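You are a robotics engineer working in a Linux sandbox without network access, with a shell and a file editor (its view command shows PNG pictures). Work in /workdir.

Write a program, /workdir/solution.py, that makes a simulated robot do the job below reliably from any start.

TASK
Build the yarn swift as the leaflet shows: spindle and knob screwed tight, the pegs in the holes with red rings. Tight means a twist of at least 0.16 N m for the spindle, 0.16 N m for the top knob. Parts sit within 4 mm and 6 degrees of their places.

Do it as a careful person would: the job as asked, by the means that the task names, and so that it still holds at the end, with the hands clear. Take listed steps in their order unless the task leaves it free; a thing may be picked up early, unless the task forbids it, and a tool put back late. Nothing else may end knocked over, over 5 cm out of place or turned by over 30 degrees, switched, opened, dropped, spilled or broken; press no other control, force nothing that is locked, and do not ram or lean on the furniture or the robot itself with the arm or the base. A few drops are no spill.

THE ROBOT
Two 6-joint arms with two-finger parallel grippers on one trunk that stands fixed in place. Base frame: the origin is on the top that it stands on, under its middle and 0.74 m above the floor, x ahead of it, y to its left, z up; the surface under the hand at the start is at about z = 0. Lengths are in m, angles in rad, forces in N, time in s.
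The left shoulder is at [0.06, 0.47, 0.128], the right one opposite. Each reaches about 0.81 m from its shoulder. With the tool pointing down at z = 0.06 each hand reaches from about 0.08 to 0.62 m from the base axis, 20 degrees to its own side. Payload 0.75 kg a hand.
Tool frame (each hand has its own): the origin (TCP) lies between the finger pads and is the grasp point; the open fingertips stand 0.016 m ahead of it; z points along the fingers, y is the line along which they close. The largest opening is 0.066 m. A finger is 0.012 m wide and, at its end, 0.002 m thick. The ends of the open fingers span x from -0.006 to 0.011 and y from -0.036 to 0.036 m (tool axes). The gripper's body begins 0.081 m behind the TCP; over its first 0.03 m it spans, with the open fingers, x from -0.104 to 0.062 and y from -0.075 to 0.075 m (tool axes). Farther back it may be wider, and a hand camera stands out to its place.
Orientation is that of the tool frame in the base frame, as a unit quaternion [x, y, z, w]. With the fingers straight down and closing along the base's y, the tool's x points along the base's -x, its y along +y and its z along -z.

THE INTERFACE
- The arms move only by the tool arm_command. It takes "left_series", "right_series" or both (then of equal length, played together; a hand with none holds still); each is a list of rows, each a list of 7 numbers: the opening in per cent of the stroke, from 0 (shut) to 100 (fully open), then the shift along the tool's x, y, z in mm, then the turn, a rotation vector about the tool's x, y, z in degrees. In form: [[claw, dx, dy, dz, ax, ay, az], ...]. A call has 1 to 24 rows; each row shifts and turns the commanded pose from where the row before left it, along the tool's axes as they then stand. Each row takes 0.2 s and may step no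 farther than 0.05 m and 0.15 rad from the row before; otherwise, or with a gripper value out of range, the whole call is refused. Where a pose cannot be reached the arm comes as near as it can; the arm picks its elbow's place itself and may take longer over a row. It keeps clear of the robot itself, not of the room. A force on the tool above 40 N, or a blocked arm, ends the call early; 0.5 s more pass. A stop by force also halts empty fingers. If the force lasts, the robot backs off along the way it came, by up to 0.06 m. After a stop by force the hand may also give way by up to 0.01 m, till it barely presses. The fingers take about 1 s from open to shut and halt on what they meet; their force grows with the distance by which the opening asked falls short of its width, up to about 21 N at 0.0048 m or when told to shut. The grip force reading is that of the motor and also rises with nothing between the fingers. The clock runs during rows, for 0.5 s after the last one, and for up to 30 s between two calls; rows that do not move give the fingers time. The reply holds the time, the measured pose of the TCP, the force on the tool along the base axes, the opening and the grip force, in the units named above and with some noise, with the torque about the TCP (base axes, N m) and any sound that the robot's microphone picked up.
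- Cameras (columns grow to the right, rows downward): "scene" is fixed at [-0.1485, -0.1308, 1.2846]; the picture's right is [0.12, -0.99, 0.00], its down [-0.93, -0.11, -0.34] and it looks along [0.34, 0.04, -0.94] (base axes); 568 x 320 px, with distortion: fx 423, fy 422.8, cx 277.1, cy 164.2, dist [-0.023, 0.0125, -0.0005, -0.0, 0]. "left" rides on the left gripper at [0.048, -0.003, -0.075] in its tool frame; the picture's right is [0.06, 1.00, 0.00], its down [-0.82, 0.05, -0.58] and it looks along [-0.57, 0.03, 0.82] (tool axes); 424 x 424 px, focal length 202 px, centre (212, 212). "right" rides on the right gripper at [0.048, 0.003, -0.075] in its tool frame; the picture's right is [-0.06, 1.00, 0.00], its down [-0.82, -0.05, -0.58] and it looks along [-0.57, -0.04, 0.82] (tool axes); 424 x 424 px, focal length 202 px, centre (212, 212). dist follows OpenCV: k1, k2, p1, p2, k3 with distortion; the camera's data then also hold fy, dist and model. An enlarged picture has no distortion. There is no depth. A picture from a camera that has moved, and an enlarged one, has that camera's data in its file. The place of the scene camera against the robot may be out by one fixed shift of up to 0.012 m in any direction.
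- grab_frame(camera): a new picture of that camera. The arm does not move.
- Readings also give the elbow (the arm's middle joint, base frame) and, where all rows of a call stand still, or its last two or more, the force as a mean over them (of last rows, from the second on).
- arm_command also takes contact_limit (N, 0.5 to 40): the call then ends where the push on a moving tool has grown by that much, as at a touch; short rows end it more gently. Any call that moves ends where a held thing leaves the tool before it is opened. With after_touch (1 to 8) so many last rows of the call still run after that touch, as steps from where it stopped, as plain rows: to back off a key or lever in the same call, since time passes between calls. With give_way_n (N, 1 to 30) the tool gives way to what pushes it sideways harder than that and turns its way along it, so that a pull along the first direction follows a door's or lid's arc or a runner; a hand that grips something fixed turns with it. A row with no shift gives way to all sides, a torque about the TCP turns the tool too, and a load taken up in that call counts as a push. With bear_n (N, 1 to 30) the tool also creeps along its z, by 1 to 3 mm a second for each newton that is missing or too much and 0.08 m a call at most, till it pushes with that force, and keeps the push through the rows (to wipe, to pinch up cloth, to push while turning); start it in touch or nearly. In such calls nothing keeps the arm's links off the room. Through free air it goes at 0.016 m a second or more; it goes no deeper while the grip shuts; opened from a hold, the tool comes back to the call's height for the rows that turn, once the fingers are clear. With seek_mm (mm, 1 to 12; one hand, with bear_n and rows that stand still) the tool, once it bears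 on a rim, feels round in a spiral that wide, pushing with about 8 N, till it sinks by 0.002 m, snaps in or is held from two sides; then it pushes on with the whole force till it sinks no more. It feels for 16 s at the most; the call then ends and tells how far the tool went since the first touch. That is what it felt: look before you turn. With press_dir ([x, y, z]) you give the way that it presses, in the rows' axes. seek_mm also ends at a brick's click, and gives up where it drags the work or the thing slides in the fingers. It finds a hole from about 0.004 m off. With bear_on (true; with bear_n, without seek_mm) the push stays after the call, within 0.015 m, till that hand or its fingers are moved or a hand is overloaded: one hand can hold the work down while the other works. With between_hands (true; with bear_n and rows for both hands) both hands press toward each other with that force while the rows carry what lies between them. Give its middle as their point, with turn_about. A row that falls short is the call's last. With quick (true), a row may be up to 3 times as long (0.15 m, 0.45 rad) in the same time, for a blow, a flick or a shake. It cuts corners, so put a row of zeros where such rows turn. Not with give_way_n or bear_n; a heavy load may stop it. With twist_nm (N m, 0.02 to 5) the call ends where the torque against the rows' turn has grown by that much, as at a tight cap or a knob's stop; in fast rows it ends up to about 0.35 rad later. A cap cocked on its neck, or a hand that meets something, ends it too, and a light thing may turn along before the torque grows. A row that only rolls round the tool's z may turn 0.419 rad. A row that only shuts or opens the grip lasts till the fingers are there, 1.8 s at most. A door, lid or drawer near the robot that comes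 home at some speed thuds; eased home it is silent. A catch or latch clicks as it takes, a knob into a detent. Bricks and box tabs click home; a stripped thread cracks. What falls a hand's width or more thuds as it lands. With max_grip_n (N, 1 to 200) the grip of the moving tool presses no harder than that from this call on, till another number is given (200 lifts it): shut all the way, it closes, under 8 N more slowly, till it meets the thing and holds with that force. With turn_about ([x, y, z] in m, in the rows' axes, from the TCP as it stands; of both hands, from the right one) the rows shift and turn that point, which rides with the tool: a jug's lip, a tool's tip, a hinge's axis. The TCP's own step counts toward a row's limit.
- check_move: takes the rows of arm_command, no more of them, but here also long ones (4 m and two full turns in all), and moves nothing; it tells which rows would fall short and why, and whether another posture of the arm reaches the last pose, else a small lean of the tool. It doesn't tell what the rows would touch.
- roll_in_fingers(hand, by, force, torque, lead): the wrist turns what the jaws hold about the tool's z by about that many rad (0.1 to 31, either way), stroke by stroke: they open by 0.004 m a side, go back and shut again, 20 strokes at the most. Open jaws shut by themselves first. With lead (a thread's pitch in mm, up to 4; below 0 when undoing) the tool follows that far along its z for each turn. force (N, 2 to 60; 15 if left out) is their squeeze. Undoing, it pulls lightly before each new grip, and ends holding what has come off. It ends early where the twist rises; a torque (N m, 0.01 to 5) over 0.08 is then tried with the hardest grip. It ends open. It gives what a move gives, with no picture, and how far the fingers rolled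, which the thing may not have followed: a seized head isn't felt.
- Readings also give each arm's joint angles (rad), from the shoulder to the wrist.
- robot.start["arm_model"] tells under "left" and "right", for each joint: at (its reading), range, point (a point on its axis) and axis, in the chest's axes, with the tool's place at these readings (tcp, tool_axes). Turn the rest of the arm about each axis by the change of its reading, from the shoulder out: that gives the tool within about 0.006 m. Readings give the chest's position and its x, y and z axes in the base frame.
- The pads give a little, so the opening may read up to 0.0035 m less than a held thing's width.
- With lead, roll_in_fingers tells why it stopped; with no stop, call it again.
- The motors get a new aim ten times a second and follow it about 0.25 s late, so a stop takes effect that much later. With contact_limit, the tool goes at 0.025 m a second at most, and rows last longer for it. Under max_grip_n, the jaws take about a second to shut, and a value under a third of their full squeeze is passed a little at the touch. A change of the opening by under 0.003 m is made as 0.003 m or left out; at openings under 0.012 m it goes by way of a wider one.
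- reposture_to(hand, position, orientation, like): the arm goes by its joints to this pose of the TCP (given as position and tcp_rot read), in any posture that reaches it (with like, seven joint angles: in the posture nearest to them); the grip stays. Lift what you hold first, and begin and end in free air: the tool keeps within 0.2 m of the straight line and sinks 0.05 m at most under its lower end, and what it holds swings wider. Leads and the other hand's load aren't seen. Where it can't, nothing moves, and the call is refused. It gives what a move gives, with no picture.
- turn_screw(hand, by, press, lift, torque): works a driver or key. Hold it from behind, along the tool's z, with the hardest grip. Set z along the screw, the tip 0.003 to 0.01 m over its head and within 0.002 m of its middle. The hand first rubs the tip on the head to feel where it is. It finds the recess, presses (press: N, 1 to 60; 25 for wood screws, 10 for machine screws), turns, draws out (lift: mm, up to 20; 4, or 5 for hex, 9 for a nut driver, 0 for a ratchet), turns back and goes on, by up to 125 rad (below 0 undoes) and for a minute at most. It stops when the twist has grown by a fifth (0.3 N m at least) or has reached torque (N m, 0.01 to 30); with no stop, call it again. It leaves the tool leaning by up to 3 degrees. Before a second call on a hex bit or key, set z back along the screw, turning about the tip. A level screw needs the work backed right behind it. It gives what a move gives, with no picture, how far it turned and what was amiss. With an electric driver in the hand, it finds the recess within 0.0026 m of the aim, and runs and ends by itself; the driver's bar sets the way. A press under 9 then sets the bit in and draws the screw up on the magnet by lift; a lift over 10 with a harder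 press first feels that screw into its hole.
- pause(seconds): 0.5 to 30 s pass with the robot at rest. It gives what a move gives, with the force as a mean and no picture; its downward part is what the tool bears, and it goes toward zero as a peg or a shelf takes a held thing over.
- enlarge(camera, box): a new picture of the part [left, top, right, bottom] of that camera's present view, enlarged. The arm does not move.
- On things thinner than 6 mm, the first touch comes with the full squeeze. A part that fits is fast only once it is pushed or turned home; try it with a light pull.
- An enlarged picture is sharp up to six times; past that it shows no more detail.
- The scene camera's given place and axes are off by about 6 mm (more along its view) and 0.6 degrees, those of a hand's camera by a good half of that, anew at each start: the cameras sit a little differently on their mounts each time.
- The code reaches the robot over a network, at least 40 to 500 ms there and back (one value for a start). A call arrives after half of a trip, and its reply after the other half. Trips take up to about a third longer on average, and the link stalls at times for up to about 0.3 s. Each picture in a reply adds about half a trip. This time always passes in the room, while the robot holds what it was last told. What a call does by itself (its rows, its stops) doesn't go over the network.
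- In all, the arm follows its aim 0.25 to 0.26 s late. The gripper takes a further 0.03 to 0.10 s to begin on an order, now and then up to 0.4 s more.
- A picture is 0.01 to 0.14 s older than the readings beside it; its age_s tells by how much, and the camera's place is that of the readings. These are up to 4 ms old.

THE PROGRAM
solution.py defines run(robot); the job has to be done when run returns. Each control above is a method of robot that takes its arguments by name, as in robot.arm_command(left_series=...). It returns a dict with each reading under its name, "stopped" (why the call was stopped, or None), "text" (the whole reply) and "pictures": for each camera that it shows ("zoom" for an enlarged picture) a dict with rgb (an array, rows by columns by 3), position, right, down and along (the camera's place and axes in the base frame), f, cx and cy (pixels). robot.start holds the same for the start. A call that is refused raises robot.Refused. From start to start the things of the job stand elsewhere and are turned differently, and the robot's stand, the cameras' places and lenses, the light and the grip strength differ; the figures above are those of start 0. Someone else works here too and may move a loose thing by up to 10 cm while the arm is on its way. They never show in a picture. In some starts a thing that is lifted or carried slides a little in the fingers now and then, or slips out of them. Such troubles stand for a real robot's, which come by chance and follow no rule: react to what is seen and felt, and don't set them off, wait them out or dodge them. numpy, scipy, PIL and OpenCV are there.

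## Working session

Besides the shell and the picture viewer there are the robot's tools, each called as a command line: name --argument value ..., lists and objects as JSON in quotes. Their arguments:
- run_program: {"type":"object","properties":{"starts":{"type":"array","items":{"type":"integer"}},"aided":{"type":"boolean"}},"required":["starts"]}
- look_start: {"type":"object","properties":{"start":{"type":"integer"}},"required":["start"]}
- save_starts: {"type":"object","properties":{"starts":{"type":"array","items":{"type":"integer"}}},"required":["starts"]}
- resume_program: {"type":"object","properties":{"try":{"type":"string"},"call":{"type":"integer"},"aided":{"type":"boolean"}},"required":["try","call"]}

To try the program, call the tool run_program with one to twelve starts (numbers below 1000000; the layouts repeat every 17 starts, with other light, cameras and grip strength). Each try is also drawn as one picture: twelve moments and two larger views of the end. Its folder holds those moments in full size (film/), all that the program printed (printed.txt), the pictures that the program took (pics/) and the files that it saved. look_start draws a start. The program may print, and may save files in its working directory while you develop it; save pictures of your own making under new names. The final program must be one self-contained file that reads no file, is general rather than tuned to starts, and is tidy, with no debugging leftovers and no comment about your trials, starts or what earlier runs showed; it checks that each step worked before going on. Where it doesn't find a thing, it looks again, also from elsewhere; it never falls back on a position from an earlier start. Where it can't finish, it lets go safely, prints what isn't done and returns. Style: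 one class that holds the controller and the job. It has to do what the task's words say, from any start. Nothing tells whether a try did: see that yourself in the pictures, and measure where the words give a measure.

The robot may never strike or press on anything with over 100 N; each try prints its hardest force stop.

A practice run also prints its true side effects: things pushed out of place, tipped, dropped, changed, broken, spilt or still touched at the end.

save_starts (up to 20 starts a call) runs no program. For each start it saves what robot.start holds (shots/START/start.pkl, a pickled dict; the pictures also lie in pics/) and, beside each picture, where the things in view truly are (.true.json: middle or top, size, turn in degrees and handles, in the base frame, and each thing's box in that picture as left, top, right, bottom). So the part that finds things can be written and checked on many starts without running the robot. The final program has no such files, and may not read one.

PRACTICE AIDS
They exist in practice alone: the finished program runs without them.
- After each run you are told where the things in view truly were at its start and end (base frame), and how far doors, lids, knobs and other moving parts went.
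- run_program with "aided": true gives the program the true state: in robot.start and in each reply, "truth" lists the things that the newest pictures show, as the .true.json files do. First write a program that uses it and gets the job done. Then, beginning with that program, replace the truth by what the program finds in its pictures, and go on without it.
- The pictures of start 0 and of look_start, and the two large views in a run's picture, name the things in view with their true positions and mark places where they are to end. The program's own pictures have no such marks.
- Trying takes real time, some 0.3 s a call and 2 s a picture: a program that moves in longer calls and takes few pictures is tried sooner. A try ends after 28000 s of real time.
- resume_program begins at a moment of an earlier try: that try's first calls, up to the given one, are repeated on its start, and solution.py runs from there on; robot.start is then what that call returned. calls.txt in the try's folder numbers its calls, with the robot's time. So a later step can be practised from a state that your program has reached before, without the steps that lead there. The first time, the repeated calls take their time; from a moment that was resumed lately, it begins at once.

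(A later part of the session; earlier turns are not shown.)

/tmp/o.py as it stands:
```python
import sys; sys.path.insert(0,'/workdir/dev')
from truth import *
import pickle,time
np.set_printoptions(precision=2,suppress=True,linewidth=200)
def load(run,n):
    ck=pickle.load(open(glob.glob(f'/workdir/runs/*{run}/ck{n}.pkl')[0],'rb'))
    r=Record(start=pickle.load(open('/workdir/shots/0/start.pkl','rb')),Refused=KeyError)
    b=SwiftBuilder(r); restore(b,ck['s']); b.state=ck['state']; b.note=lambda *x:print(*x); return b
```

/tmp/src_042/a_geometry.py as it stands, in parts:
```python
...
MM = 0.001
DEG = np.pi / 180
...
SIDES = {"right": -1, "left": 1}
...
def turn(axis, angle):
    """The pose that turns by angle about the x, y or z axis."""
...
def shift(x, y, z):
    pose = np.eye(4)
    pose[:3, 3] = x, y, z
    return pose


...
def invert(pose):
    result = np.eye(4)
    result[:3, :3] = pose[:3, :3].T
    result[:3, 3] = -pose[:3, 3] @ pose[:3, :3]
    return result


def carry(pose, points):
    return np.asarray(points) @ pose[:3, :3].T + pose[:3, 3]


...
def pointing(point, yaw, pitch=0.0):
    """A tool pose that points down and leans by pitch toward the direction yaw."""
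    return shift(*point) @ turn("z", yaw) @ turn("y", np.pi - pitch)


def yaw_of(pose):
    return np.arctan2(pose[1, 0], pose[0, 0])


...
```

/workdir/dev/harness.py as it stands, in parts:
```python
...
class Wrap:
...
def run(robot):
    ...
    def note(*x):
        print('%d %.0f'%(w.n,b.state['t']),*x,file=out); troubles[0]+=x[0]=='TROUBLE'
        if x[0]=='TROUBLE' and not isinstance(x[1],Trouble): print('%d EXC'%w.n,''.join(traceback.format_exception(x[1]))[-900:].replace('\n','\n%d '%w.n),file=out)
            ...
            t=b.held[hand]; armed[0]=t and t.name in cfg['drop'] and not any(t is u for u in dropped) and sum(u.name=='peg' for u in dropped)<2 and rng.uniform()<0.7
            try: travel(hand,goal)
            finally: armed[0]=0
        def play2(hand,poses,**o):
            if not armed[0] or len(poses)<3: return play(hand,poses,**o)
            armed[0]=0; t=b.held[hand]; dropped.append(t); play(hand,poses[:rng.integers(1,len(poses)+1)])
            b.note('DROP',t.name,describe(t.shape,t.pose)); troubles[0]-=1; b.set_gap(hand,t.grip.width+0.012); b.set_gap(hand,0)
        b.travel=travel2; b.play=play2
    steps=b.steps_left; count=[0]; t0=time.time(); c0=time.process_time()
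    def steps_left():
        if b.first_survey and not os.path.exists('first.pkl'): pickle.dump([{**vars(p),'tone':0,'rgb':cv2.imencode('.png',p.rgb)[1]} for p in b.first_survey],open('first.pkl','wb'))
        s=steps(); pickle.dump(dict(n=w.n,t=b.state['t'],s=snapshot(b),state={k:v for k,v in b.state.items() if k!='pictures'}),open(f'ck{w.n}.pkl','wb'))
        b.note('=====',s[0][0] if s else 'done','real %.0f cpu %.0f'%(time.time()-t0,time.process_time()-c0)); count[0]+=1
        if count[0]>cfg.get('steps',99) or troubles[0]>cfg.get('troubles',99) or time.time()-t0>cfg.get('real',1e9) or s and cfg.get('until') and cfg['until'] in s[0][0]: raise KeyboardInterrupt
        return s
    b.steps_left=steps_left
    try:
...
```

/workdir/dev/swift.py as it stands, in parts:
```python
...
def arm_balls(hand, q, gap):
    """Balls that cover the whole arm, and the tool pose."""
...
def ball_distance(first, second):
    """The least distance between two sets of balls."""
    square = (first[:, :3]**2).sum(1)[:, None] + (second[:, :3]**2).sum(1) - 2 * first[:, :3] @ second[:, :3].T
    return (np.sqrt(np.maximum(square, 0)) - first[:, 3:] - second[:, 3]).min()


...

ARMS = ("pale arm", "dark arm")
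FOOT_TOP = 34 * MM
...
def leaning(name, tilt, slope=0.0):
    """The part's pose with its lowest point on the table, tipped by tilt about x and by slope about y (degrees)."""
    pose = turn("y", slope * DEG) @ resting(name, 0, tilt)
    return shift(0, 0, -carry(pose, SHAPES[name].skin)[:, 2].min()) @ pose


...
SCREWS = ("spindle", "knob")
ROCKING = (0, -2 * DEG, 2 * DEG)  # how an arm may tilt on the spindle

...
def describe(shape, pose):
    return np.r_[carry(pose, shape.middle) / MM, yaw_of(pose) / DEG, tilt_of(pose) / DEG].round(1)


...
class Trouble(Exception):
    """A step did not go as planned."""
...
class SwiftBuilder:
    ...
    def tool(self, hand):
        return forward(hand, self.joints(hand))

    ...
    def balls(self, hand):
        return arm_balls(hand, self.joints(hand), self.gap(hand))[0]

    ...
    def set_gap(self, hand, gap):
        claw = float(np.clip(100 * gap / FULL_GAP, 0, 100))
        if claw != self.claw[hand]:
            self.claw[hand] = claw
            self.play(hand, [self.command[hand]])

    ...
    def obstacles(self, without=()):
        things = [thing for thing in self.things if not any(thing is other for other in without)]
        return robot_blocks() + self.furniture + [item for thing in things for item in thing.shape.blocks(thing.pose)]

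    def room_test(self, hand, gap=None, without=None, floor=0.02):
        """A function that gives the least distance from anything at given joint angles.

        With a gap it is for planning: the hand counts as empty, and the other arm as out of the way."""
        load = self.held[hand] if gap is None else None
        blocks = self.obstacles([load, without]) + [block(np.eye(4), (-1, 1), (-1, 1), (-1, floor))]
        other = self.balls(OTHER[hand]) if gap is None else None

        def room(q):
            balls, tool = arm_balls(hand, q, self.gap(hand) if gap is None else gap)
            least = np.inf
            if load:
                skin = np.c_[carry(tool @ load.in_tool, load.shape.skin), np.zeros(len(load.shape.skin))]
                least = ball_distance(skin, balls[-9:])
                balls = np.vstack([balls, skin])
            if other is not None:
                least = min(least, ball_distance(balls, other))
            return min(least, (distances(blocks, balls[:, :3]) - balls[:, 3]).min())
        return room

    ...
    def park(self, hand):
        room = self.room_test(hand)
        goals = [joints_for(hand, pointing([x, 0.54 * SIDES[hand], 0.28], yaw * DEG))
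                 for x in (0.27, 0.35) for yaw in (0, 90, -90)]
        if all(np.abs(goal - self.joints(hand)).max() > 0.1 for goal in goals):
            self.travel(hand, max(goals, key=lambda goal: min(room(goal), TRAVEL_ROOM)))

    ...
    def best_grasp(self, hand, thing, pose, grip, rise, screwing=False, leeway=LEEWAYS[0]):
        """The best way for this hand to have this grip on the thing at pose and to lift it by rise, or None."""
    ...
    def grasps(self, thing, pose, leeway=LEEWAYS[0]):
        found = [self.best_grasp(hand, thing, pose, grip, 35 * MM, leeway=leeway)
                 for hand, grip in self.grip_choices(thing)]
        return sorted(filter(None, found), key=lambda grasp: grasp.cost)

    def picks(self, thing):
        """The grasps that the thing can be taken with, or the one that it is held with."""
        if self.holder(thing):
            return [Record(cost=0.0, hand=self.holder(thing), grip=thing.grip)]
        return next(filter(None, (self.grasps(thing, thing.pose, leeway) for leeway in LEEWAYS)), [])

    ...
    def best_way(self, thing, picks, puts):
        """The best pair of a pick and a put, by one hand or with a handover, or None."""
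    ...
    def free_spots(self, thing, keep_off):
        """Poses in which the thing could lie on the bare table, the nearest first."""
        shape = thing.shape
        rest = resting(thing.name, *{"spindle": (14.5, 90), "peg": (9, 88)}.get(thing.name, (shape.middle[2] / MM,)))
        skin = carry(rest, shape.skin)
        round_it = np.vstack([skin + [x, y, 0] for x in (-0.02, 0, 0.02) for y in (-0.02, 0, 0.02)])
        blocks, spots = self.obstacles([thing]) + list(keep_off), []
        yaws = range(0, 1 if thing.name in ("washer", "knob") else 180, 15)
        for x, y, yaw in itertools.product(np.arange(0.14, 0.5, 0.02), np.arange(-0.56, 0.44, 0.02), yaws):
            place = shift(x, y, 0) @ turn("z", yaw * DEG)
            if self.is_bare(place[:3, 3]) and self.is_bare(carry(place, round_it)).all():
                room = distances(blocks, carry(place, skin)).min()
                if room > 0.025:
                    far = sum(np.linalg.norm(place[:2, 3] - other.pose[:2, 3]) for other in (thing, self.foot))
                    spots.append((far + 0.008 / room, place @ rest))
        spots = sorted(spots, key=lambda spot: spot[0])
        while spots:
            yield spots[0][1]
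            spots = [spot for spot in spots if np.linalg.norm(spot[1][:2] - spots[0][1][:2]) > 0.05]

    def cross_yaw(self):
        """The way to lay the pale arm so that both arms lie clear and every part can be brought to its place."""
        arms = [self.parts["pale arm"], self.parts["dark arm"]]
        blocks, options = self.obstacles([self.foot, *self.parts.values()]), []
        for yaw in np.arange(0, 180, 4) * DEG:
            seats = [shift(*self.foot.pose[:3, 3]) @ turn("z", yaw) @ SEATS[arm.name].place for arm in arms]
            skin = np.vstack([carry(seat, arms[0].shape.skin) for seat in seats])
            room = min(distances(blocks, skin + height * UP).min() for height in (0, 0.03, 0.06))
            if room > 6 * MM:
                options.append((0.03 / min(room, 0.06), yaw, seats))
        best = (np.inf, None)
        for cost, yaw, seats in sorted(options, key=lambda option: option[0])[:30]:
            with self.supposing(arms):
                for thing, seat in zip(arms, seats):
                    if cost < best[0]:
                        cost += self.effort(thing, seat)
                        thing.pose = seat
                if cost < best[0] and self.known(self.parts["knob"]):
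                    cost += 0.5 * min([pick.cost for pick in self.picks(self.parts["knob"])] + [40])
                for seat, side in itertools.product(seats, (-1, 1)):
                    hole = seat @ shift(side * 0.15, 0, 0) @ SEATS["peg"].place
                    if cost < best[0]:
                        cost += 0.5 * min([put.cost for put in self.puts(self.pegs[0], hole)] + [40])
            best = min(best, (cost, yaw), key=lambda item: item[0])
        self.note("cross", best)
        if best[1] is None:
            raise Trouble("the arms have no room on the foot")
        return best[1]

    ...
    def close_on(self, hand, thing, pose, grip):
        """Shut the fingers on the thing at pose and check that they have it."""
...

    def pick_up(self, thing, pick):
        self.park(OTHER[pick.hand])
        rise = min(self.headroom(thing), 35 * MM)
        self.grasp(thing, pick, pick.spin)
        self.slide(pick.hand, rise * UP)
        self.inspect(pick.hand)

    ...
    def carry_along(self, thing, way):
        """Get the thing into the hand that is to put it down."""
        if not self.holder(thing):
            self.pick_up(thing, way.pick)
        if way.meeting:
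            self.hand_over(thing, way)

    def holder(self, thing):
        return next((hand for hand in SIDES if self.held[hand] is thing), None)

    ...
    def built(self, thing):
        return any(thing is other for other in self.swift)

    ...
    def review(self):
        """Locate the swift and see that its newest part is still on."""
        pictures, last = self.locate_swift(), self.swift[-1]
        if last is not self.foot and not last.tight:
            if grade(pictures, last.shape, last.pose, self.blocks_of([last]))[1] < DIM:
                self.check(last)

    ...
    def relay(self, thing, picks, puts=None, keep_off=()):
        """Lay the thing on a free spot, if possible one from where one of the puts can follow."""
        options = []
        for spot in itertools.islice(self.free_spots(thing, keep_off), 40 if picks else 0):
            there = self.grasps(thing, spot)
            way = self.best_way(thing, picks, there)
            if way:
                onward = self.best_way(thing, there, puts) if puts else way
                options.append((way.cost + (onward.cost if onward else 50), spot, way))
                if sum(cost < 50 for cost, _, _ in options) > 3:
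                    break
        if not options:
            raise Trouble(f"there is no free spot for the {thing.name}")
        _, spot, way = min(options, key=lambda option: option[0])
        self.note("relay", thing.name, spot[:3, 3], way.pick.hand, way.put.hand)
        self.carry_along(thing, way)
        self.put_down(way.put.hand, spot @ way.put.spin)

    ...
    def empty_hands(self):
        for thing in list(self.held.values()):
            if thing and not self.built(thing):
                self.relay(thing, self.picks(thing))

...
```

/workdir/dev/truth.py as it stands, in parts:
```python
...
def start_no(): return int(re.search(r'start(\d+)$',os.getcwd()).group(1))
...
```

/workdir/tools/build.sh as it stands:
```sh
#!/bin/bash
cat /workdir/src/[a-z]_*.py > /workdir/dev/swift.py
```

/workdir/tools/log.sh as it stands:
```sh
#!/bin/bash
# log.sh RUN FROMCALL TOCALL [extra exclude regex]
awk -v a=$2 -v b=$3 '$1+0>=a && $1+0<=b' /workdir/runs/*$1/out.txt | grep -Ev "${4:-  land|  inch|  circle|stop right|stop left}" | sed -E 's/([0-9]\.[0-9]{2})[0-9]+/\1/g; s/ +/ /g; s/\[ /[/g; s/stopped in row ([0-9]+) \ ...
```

```bash
cd /workdir && cat > /tmp/e.py <<'EOF'
from tools.ed import *
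sub('h_job','''        for spot in itertools.islice(self.free_spots(thing, keep_off), 40 if picks else 0):
            there = self.grasps(thing, spot)
            way = self.best_way(thing, picks, there)
            if way:
''','''        for spot in itertools.islice(self.free_spots(thing, keep_off), 100 if picks else 0):
            there = self.grasps(thing, spot)
            way = self.best_way(thing, picks, there)
            if not way and self.holder(thing):
                spot, way = self.aslant(thing, spot)
            if way:
''')
sub('f_plan','''        blocks, spots = self.obstacles([thing]) + list(keep_off), []
''','''        blocks, spots = self.obstacles([thing]) + list(keep_off), []
        ends = [self.foot.pose, self.foot.pose if self.holder(thing) else thing.pose]
''')
sub('f_plan','''far = sum(np.linalg.norm(place[:2, 3] - other.pose[:2, 3]) for other in (thing, self.foot))''',
'''far = sum(np.linalg.norm((place - end)[:2, 3]) for end in ends)''')
sub('f_plan','''    def cross_yaw(self):''','''    def aslant(self, thing, spot):
        """The flattest pose in which the held thing can be set on the spot to tip over there, and the way, or None."""
        hand, middle = self.holder(thing), thing.shape.middle
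        place = shift(*carry(spot, middle)[:2], 0) @ turn("z", yaw_of(spot))
        leans = [(angle, 0) if thing.shape.round else (0, angle) for angle in range(-165, 181, 15)]
        poses = [place @ leaning(thing.name, *lean) for lean in leans]
        for pose in sorted(poses, key=lambda pose: carry(pose, middle)[2]):
            height = carry(pose, middle)[2]
            put = height < 0.065 and self.best_grasp(hand, thing, pose, thing.grip, 35 * MM)
            if put:
                return pose, Record(cost=put.cost + 3 + 100 * height, pick=put, put=put, meeting=None)
        return spot, None

    def cross_yaw(self):''')
EOF
PYTHONPATH=. python3 /tmp/e.py; grep -n -A4 "^def yaw_of" src/a_geometry.py
cat > /tmp/t.py <<'EOF'
exec(open('/tmp/o.py').read())
from multiprocessing import Pool
def ck_of(run,words):
    for l in open(glob.glob(f'/workdir/runs/*{run}/out.txt')[0]):
        if '=====' in l and words in l: return int(l.split()[0])
def case(a):
    run,name,words,hand,gi,swing=a
    if swing is None: b=load(run,163); t=b.parts[name]
    else:
        b=load(run,ck_of(run,words)); t=b.pegs[-1] if name=='peg' else b.parts[name]
        g=GRIPS[name][gi]; t.in_tool=shift(0,0,8*MM)@turn('y',swing*DEG)@shift(0,0,-8*MM)@invert(g.tool)
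        t.grip=g if not swing else Record(width=g.width,final=g.final and name not in SCREWS,cost=0.0,tool=invert(t.in_tool))
        b.held[hand]=t; t.rack=None; t.pose=pointing([.27,.54*SIDES[hand],.28],0)@t.in_tool
    out=[]; b.note=lambda *x:None
    b.carry_along=lambda t,w:out.append((w.pick.hand,w.put.hand,round(w.cost,1)))
    def put(h,p):
        out.append(describe(t.shape,p))
        b.held={s:None for s in SIDES}
    b.put_down=put
    place=b.holes.get(('dark arm',1)) if name=='peg' else SEATS[name].place
    if place is None: place=SEATS['dark arm'].place@shift(.15,0,0)@SEATS['peg'].place
    puts=b.puts(t,b.foot.pose@place); t0=time.process_time()
    direct=b.best_way(t,b.picks(t),puts)
    try: b.relay(t,b.picks(t),puts)
    except Trouble as e: out.append(str(e))
    return a,'direct' if direct else '-',*out,round(time.process_time()-t0)
cases=[('044_start158','spindle','','right',0,None)]
for run in ('044_start159','044_start168','044_start162'):
    for name,words,gis,swings in (('spindle','on the spindle',(0,),(0,-15,30,80)),('washer','on the washer',(0,),(90,)),('knob','on the knob',(0,),(30,-90)),('peg','a peg in the dark',(0,),(0,-60)),('dark arm','on the dark',(0,),(-70,))):
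        cases+=[(run,name,words,'right',gi,s) for gi in gis for s in swings]
with Pool(os.cpu_count()) as p:
    for r in p.imap(case,cases): print(*r,flush=True)
EOF
nproc; time tools/py /tmp/t.py
```

```text
73:def yaw_of(pose):
74-    return np.arctan2(pose[1, 0], pose[0, 0])
75-
76-
77-def tilt_of(pose):
2
('044_start158', 'spindle', '', 'right', 0, None) - ('right', 'right', np.float64(6.3)) [220.    0.   27.1 165.   45. ] 13
('044_start159', 'spindle', 'on the spindle', 'right', 0, 0) direct ('right', 'left', np.float64(2.0)) [ 300.    40.    14.5 -161.6   90. ] 13
('044_start159', 'spindle', 'on the spindle', 'right', 0, -15) - ('right', 'left', np.float64(2.0)) [ 300.    40.    14.5 -150.    90. ] 12
('044_start159', 'spindle', 'on the spindle', 'right', 0, 30) - ('right', 'left', np.float64(2.1)) [ 300.    40.    14.5 -150.5   90. ] 14
('044_start159', 'spindle', 'on the spindle', 'right', 0, 80) - ('right', 'right', np.float64(0.6)) [ 300.    40.    14.5 -157.8   90. ] 12
('044_start159', 'washer', 'on the washer', 'right', 0, 90) - ('right', 'right', np.float64(5.0)) [ 280.    20.    14.8 -161.6   90. ] 2
('044_start159', 'knob', 'on the knob', 'right', 0, 30) - ('right', 'right', np.float64(0.7)) [ 320.  -300.    11.2  135.     0. ] 6
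('044_start159', 'knob', 'on the knob', 'right', 0, -90) - ('right', 'right', np.float64(4.8)) [ 320.  -300.    13.9   45.    90. ] 4
('044_start159', 'peg', 'a peg in the dark', 'right', 0, 0) - ('right', 'left', np.float64(2.1)) [300.  60.   9. -90.  88.] 9
('044_start159', 'peg', 'a peg in the dark', 'right', 0, -60) direct ('right', 'right', np.float64(0.9)) [ 140. -180.    9.  135.   88.] 8
('044_start159', 'dark arm', 'on the dark', 'right', 0, -70) direct ('right', 'left', np.float64(2.0)) [340. 260.   9. -15.   0.] 5
('044_start168', 'spindle', 'on the spindle', 'right', 0, 0) direct ('right', 'left', np.float64(2.1)) [ 380.  -120.    14.5 -167.5   90. ] 30
('044_start168', 'spindle', 'on the spindle', 'right', 0, -15) - ('right', 'left', np.float64(2.1)) [ 380.  -120.    14.5 -167.5   90. ] 35
('044_start168', 'spindle', 'on the spindle', 'right', 0, 30) - ('right', 'left', np.float64(2.1)) [ 380.  -120.    14.5 -167.5   90. ] 28
('044_start168', 'spindle', 'on the spindle', 'right', 0, 80) - ('right', 'right', np.float64(0.4)) [ 380.  -120.    14.5 -157.8   90. ] 22
('044_start168', 'washer', 'on the washer', 'right', 0, 90) - ('right', 'right', np.float64(5.0)) [ 200.  -160.    14.8 -161.6   90. ] 2
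('044_start168', 'knob', 'on the knob', 'right', 0, 30) - ('right', 'right', np.float64(0.6)) [ 400.  -160.    11.2   15.     0. ] 3
('044_start168', 'knob', 'on the knob', 'right', 0, -90) - ('right', 'right', np.float64(4.7)) [ 340.  -180.    13.9   45.    90. ] 3
('044_start168', 'peg', 'a peg in the dark', 'right', 0, 0) - ('right', 'right', np.float64(6.6)) [ 280.  -180.    30.5   48.4   60. ] 5
('044_start168', 'peg', 'a peg in the dark', 'right', 0, -60) direct ('right', 'right', np.float64(0.9)) [ 320. -200.    9.  150.   88.] 4
('044_start168', 'dark arm', 'on the dark', 'right', 0, -70) - ('right', 'left', np.float64(2.2)) [380. -60.   9.  90.   0.] 3
('044_start162', 'spindle', 'on the spindle', 'right', 0, 0) direct ('right', 'left', np.float64(2.2)) [ 220.     0.    14.5 -116.6   90. ] 8
('044_start162', 'spindle', 'on the spindle', 'right', 0, -15) - ('right', 'left', np.float64(2.3)) [220.    0.   14.5  90.   90. ] 7
('044_start162', 'spindle', 'on the spindle', 'right', 0, 30) - ('right', 'right', np.float64(5.9)) [220.    0.   24.3 -15.   60. ] 8
('044_start162', 'spindle', 'on the spindle', 'right', 0, 80) - ('right', 'right', np.float64(0.5)) [ 220.     0.    14.5 -112.8   90. ] 7
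('044_start162', 'washer', 'on the washer', 'right', 0, 90) - ('right', 'right', np.float64(4.9)) [ 240.  -240.    14.8 -161.6   90. ] 3
('044_start162', 'knob', 'on the knob', 'right', 0, 30) - ('right', 'right', np.float64(0.6)) [ 360.  -400.    11.2  135.     0. ] 7
('044_start162', 'knob', 'on the knob', 'right', 0, -90) - ('right', 'right', np.float64(4.8)) [ 360.  -400.    13.9   45.    90. ] 11
('044_start162', 'peg', 'a peg in the dark', 'right', 0, 0) - ('right', 'left', np.float64(3.7)) [220.    0.    9.   52.4  88. ] 5
('044_start162', 'peg', 'a peg in the dark', 'right', 0, -60) direct ('right', 'right', np.float64(0.9)) [200.   0.   9. 150.  88.] 3
('044_start162', 'dark arm', 'on the dark', 'right', 0, -70) - ('right', 'left', np.float64(2.0)) [380. 120.   9.  30.   0.] 4
real	2m32.246s
user	4m52.980s
sys	0m4.740s
```

```bash
cd /workdir && for s in 161 162 164 168 170; do echo "--- $s"; grep -n "TROUBLE" runs/044_start$s/out.txt | cut -c1-100; done; tools/log.sh 044_start170 62 135; echo; tools/log.sh 044_start164 215 262;
```

```text
--- 161
307:689 1743 TROUBLE the swift is no longer where it was
--- 162
294:685 1642 TROUBLE a peg is not where it was in its rack
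--- 164
121:234 472 TROUBLE the left fingers missed the washer
345:796 1755 TROUBLE the right fingers missed the peg
--- 168
124:234 515 TROUBLE the right fingers missed the washer
--- 170
26:83 188 TROUBLE the spindle swung round in the fingers
43:113 260 TROUBLE the right fingers missed the spindle
48:127 293 TROUBLE the spindle swung round in the fingers
62 112 calibration 29 6390 5437 [[-24.2 -3.1 6.4 11.1 36.5 15. 2.5 -1.8 6. 2.1 1.2 0.9]
62 112 detect foot 0.74 [234.5 -150.8 17.2 1.1 0.8]
62 112 detect pale arm 0.59 [415.9 -117.6 20.5 93.1 0.3]
62 112 detect dark arm 0.69 [479.8 -114. 20.7 93. 1. ]
62 112 detect rack 0.72 [288.6 42.7 13.1 69.2 1.5]
62 112 detect peg 0.59 [271. -4. 62.1 62.6 0.6]
62 112 detect peg 0.67 [306.2 89.3 61.2 69.1 0.9]
62 112 detect rack 0.73 [259.1 -352.7 11.3 114.4 0.7]
62 112 detect peg 0.63 [280. -397.5 60.7 113.9 1. ]
62 112 detect peg 0.68 [238.4 -307. 61. 110.9 0.4]
62 112 detect spindle 0.54 [257.5 210.9 15.7 -22. 89.7]
62 112 detect knob 0.67 [380.6 -398.5 9.9 7.8 0.6]
62 112 detect washer 0.61 [532. 131.1 5. 0. 2.9]
62 112 ===== putting on the spindle real 259 cpu 27
67 151 swift 0.68 [-0.05 -0.14 0.92 0. ]
73 169 detect spindle 0.46 [257.7 211.1 15.5 -57.7 90.2]
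73 169 way spindle left right 2.6
76 177 last look spindle 0.46 [-0.69 0.23 1.07 0.04 -1.2 0. ]
79 185 reached [1.13 0.17 0.23]
80 186 gap spindle 27.4
83 188 in hand spindle 0.7 [-9.1 0.43 3.44 0.03 49.49 0.16]
83 188 TROUBLE the spindle swung round in the fingers
87 197 ===== putting on the spindle real 374 cpu 36
92 210 swift 0.72 [-0.23 0.06 -0.21 0. ]
92 210 way spindle left right 2.1
95 221 in hand spindle 0.78 [-1.1 0.03 1.06 0.12 -0.49 0.11]
99 230 last look spindle 0.61 [-2.51 0.17 -1.45 0.58 1.45 0.13]
111 257 reached [0.57 2.94 5.25]
112 259 gap spindle 21.1
113 260 TROUBLE the right fingers missed the spindle
117 266 ===== putting on the spindle real 500 cpu 40
123 282 swift 0.68 [0.16 -0.11 0.03 0. ]
123 282 way spindle left right 2.1
127 293 in hand spindle 0.41 [0.14 0.02 8.19 0.13 -82.98 0.9 ]
127 293 TROUBLE the spindle swung round in the fingers
127 293 ===== putting on the spindle real 548 cpu 45
133 312 swift 0.79 [-0.22 0.16 -0.46 0. ]
133 312 relay spindle [0.23 0.27 0.01] left left

215 433 ===== putting on the washer real 747 cpu 40
220 439 swift 0.74 [-0.29 -0.54 -0.07 -0. ]
226 454 detect washer 0.74 [435.5 221.9 3.6 -0.1 0.5]
226 454 way washer left left 1.5
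229 462 last look washer 0.83 [0. 0.25 0.05 -0.23 0.75 -0.06]
232 469 reached [0.48 0.73 0.62]
233 470 gap washer 0.0
234 472 TROUBLE the left fingers missed the washer
237 475 ===== putting on the washer real 792 cpu 45
243 491 swift 0.69 [-0.12 -0.16 0.2 -0. ]
250 509 detect washer 0.0 False
250 509 search washer
258 522 detect washer 0.56 [485.9 255.9 3.3 0.1 1.1]
262 531 detect washer 0.77 [486.2 256.2 2.9 -6.2 0.5]
262 531 way washer left left 1.5
```

```bash
cd /workdir && tools/build.sh && echo '{"recover":1,"troubles":6,"real":1500,"until":"tightening"}' > dev/cfg.json
```

```text
(no output)
```

resume_program --try "044_start158" --call 159

```text
start 158: the program ran to its end; ended at 613 s after 104 calls; force stops 0; side effects: none; picture: runs/045_start158/film.png
truly, at the start (base frame, m): swift foot middle [0.27, -0.147, 0.017], turned -121.0 degrees; thick washer middle [0.247, 0.202, 0.004], turned -102.0 degrees; pale arm middle [0.449, -0.144, 0.021], turned -91.0 degrees; dark arm middle [0.513, -0.145, 0.021], turned -91.0 degrees; yarn peg middle [0.318, 0.115, 0.061], turned 104.0 degrees; yarn peg middle [0.342, 0.018, 0.061], turned 104.0 degrees; yarn peg middle [0.302, -0.34, 0.061], turned 80.0 degrees; yarn peg middle [0.285, -0.438, 0.061], turned 80.0 degrees; spindle middle [0.442, 0.183, 0.015], turned -88.0 degrees; top knob middle [0.18, -0.525, 0.012], turned 132.0 degrees; spindle rack middle [0.33, 0.067, 0.012], turned -76.0 degrees; arm rest middle [0.481, -0.144, 0.006], turned -91.0 degrees; peg holder middle [0.294, -0.389, 0.012], turned -100.0 degrees; leaflet middle [0.645, -0.15, 0.133], turned -90.0 degrees
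truly, at the end (base frame, m): swift foot middle [0.268, -0.152, 0.017], turned -120.0 degrees; thick washer middle [0.247, 0.202, 0.004], turned -102.0 degrees; pale arm middle [0.449, -0.144, 0.021], turned -91.0 degrees; dark arm middle [0.513, -0.145, 0.021], turned -91.0 degrees; yarn peg middle [0.318, 0.115, 0.061], turned 104.0 degrees; yarn peg middle [0.342, 0.018, 0.061], turned 104.0 degrees; yarn peg middle [0.302, -0.34, 0.061], turned 80.0 degrees; yarn peg middle [0.285, -0.438, 0.061], turned 80.0 degrees; spindle middle [0.268, -0.152, 0.065], turned 106.0 degrees; top knob middle [0.18, -0.525, 0.012], turned 132.0 degrees; arm rest middle [0.481, -0.144, 0.006], turned -91.0 degrees; spindle rack middle [0.33, 0.067, 0.012], turned -76.0 degrees; peg holder middle [0.294, -0.389, 0.012], turned -100.0 degrees; iris middle [0.298, 0.53, 0.006], turned 90.0 degrees; eye white middle [0.298, 0.429, 0.006], turned -90.0 degrees; lid frame middle [0.413, 0.455, 0.015], turned -90.0 degrees
While putting on the spindle: the right arm can't get to its goal
While putting on the spindle: the right arm can't get to its goal
While putting on the spindle: the right arm can't get to its goal
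```

```bash
cd /workdir && tools/log.sh 045_start158 0 400 "  inch|  circle"
```

```text
resumed 159 324.9 325.4
159 325 ===== putting on the spindle real 0 cpu 0
163 340 swift 0.77 [0.08 -0.08 0.08 -0. ]
163 340 relay spindle [0.2 0.01 0. ] right right
163 340 TROUBLE the right arm can't get to its goal
163 340 ===== putting on the spindle real 41 cpu 19
165 359 swift 0.77 [-0.13 0.23 -0.25 -0. ]
165 359 relay spindle [0.2 0.01 0. ] right right
165 359 TROUBLE the right arm can't get to its goal
165 359 ===== putting on the spindle real 83 cpu 35
167 378 swift 0.78 [-0.02 0.12 -0.09 -0. ]
167 378 relay spindle [0.2 0.01 0. ] right right
167 378 TROUBLE the right arm can't get to its goal
167 378 ===== putting on the spindle real 118 cpu 50
169 394 swift 0.8 [0.14 -0.34 -0.03 -0. ]
169 394 relay spindle [0.12 -0.2 0.01] right right
184 428 detect spindle 0.14 [144.2 -219.4 19.4 141.4 60.3]
184 428 search spindle
188 433 detect spindle 0.39 [153.2 -229.8 15. 45.1 89.8]
192 443 detect spindle 0.47 [153.1 -229.6 14.8 44.2 90.8]
192 443 relay spindle [0.18 0.03 0.01] right right
195 478 last look spindle 0.48 [-1.23 0.42 -1.61 0.68 -0.54 -0.02]
196 481 land [-0.36 -0.08 -0.4 ]
197 483 reached [-0.39 -0.18 1.05]
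198 484 gap spindle 8.39
200 486 in hand spindle 0.71 [0.89 0.13 -4.76 0.07 1.78 0.15]
214 515 detect spindle 0.43 [171.9 2.9 14. -101.9 90.1]
214 515 way spindle left right 4.2
217 523 last look spindle 0.4 [-0.35 -0.88 0.76 -0.05 0.75 0. ]
218 525 land [-0. 1.49 1.87]
219 528 reached [0.27 -1.22 -0.4 ]
220 529 gap spindle 27.90
222 530 in hand spindle 0.59 [1.05 0.33 -1.06 -0.07 1.64 -0.21]
224 535 in hand spindle 0.62 [1.32 0.34 -0.89 -0.05 1.71 -0.14]
228 544 last look spindle 0.61 [0.49 -0.64 0.38 0.81 -0.9 -0.57]
229 546 land [-1.67 0.48 -2.93]
230 548 land [-0.24 -0.32 -1.59]
231 551 land [0.04 0.82 0.87]
232 553 reached [0.66 -0.44 -0.26]
233 554 gap spindle 27.90
239 564 in hand spindle 0.64 [-1.51 0.04 2.66 -0.22 0.94 0. ]
244 574 in hand spindle 0.64 [-2.18 0.01 3.47 -0.31 1.92 0.01]
244 574 sight 0.82 [-0.18 0.26 -1.41] [-0.19 0.08 0. ]
245 577 land [0.18 2.94 1.51]
246 579 land [-0.49 -1.07 -1.59]
248 581 rim 8.88 [5.12 -7.64]
250 585 land [-0.11 -1.44 4.92]
251 587 land [0.94 2.14 -0.16]
252 589 land [-1.02 -0.77 -0.75]
253 591 land [-0.82 -0.05 0.03]
255 593 lower 8.59 7.58 [0.2 0.9] [0.3, -1.4, 11.9]
257 598 wiggle 0.8 7.17 [0.63 -0.81] [-0.5, -0.7, 9.5]
258 603 stroke None -0.95 0.08 [270.4 -148.77 67.23] [-0.4, -1.0, 9.2] 27.90
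259 606 stroke None 0.94 0.09 [265.29 -150.59 66.82] [-1.3, 0.1, -2.1] 27.90
260 610 stroke None 2.59 0.02 [267.07 -148.23 66.04] [-2.5, -3.9, 6.3] 27.90
260 610 first stroke 2.10
263 613 ===== tightening the spindle real 419 cpu 97
```

```bash
cd /workdir && cat > /tmp/t.py <<'EOF'
exec(open('/tmp/o.py').read())
b=load('045_start158',163); t=b.parts['spindle']
print('left',b.tool('left')[:3,3],'right',b.tool('right')[:3,3])
def travel(hand,goal):
    print('room',b.room_test(hand,floor=0)(goal),'other arm',ball_distance(arm_balls(hand,goal,b.gap(hand))[0],b.balls(OTHER[hand]))); raise SystemExit
b.travel=travel
b.relay(t,b.picks(t),b.puts(t,b.foot.pose@SEATS['spindle'].place))
EOF
tools/py /tmp/t.py; grep -n "self.travel(\|self.park(" src/*.py
```

```text
left [ 0.28 -0.11  0.15] right [ 0.27 -0.54  0.28]
relay spindle [0.2  0.01 0.  ] right right
room -0.048169183897955534 other arm -0.048169183897955534
src/d_motion.py:333:            self.travel(hand, max(goals, key=lambda goal: min(room(goal), TRAVEL_ROOM)))
src/d_motion.py:375:            self.park(OTHER[hand])
src/d_motion.py:381:                    self.travel(hand, q)
src/d_motion.py:431:                self.travel(hand, q)
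src/e_find.py:94:                self.park(OTHER[hand])
src/g_handle.py:48:        self.travel(hand, joints_for(hand, thing.pose @ spin @ grip.tool @ shift(0, 0, -STANDOFF)))
src/g_handle.py:89:        self.park(OTHER[pick.hand])
src/g_handle.py:97:        self.travel(giver, way.meeting.q)
src/g_handle.py:101:        self.park(giver)
src/g_handle.py:126:        self.travel(hand, joints_for(hand, shift(0, 0, 30 * MM) @ tool))
src/h_job.py:103:        self.park(OTHER[hand])
src/h_job.py:105:        self.travel(hand, joints_for(hand, shift(*STANDOFF * UP) @ tool))
src/h_job.py:202:        self.travel(hand, next((q for q in goals if q is not None and room(q) > 4 * MM), goals[-1]))
src/h_job.py:327:        self.park(OTHER[hand])
src/h_job.py:390:        self.park(OTHER[hand])
src/h_job.py:502:            self.park(hand)
src/i_run.py:58:                self.park(hand)
```

```bash
cd /workdir && grep -n "pick_up\|hand_over\|carry_along\|put_down" src/*.py && cat > /tmp/e.py <<'EOF'
from tools.ed import *
sub('g_handle','''    def pick_up(self, thing, pick):
        self.park(OTHER[pick.hand])
''','''    def pick_up(self, thing, pick):
''')
sub('g_handle','''        if not self.holder(thing):
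            self.pick_up(thing, way.pick)
''','''        self.park(OTHER[way.pick.hand])
        if not self.holder(thing):
            self.pick_up(thing, way.pick)
''')
EOF
PYTHONPATH=. python3 /tmp/e.py; tools/log.sh 044_start161 660 745; tools/log.sh 044_start164 775 830
```

```text
src/g_handle.py:88:    def pick_up(self, thing, pick):
src/g_handle.py:95:    def hand_over(self, thing, way):
src/g_handle.py:104:    def carry_along(self, thing, way):
src/g_handle.py:107:            self.pick_up(thing, way.pick)
src/g_handle.py:109:            self.hand_over(thing, way)
src/g_handle.py:123:    def put_down(self, hand, pose):
src/h_job.py:171:                self.carry_along(thing, way)
src/h_job.py:191:        self.carry_along(thing, way)
src/h_job.py:192:        self.put_down(way.put.hand, spot @ way.put.spin)
662 1683 reached [0.27 0.64 -0.12]
663 1684 gap peg 19.5
665 1686 in hand peg 0.72 [0.53 -0.13 -0.25 -0.16 -0.49 -0. ]
669 1690 in hand peg 0.63 [0.54 -0.14 -0.13 -0.07 -0.3 -0. ]
669 1690 sight 0.63 [0.68 0.3 -1.35] [0.24 -0.21 0.07]
674 1702 peg 0.57 0.72 [-0.62 -0.16 -7.55] [0.63 -0.89 17.3 ]
676 1710 peg 0.58 0.7 [0.56 -1.57 -0.42] [-0.78 -0.92 12.54]
678 1718 peg 0.61 0.71 [1.53 -3.26 -1. ] [-0.83 -1.2 12.09]
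680 1721 peg 0.59 0.59 [0.96 -2.89 -4.68] [-0.63 -1. 5.28]
682 1729 peg 0.7 0.69 [1.94 -7.42 -6.15] [-1.06 -0.82 3.5 ]
684 1737 peg 0.7 0.69 [2.84 -8.8 -3.69] [-0.92 -0.41 3.65]
689 1743 in hand peg 0.65 [-0.37 -0.17 0.56 -0.03 4.09 -0. ]
689 1743 sight 0.21 [-0.82 1.58 -0.56] [-0.01 0.06 -0.61]
689 1743 TROUBLE the swift is no longer where it was
689 1743 ===== setting a peg in the dark arm real 2878 cpu 189
713 1831 swift 0.67 [-1.31 0.5 -2.19 -2.98]
719 1849 in hand peg 0.63 [-1.14 -0.1 1.53 -0.13 4.88 -0. ]
719 1849 sight 0.68 [0.16 2.19 0.7 ] [0.29 -0.12 0.16]
724 1861 peg 0.72 0.65 [-0.35 -0.08 -3.15] [1.59 -0.16 15.29]
726 1869 peg 0.72 0.63 [0.15 -1.8 0.43] [0.29 -0.94 9.69]
728 1873 peg 0.75 0.59 [0.01 -1.39 -7.11] [0.58 -0.58 4.91]
730 1881 peg 0.73 0.61 [0.46 -2.95 -4.39] [0.02 -0.71 1.18]
733 1888 ===== setting a peg in the dark arm real 3080 cpu 201
777 1705 swift 0.63 [-0.43 0.06 0.07 -1.25]
784 1727 detect peg 0.66 [230.3 111.4 60.3 107.8 0.2]
784 1727 way peg right right 1.3
789 1741 last look peg 0.55 [3.05 1.18 -3.3 -0.22 0.95 -11.27]
794 1753 reached [1.53 1.23 1.13]
795 1754 gap peg 16.9
796 1755 TROUBLE the right fingers missed the peg
798 1758 ===== setting a peg in the dark arm real 2717 cpu 178
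825 1848 swift 0.61 [0.21 0.08 -0.05 0.04]
```

```bash
cd /workdir && python3 - <<'EOF'
p='dev/harness.py'; s=open(p).read()
s=s.replace("    steps=b.steps_left; count=[0]","""    if cfg.get('chaos'):
        crng=np.random.default_rng(start_no()+cfg.get('seed',0)); budget=[cfg['chaos']]
        def hit(p,what):
            if budget[0]>0 and b.swift and crng.uniform()<p:
                budget[0]-=1; troubles[0]-=1; b.note('CHAOS',what); return True
        def after(name,p):
            f=getattr(b,name)
            def g(*a,**k):
                r=f(*a,**k)
                if hit(p,name): raise Trouble('injected after '+name)
                return r
            setattr(b,name,g)
        for name,p in dict(inspect=.06,sight=.12,last_look=.04,land=.012,travel=.003,watch_peg=.05,advance=.025).items(): after(name,p)
        work_down=b.work_down; close_on=b.close_on; review=b.review
        def work_down2(*a):
            r=work_down(*a); return r+5*MM*bool(hit(.15,'work_down'))
        def close_on2(hand,*a):
            if hit(.02,'close_on'):
                gap=b.gap(hand); b.set_gap(hand,0); b.set_gap(hand,gap); raise Trouble('injected miss')
            close_on(hand,*a)
        def review2():
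            review()
            if any(t and not b.built(t) for t in b.held.values()) and crng.uniform()<0.4: b.note('CHAOS','empty hands'); b.empty_hands()
        b.work_down=work_down2; b.close_on=close_on2; b.review=review2
    steps=b.steps_left; count=[0]""")
open(p,'w').write(s)
EOF
tools/build.sh && echo '{"recover":1,"troubles":14,"real":6300,"chaos":7}' > dev/cfg.json
```

```text
(no output)
```

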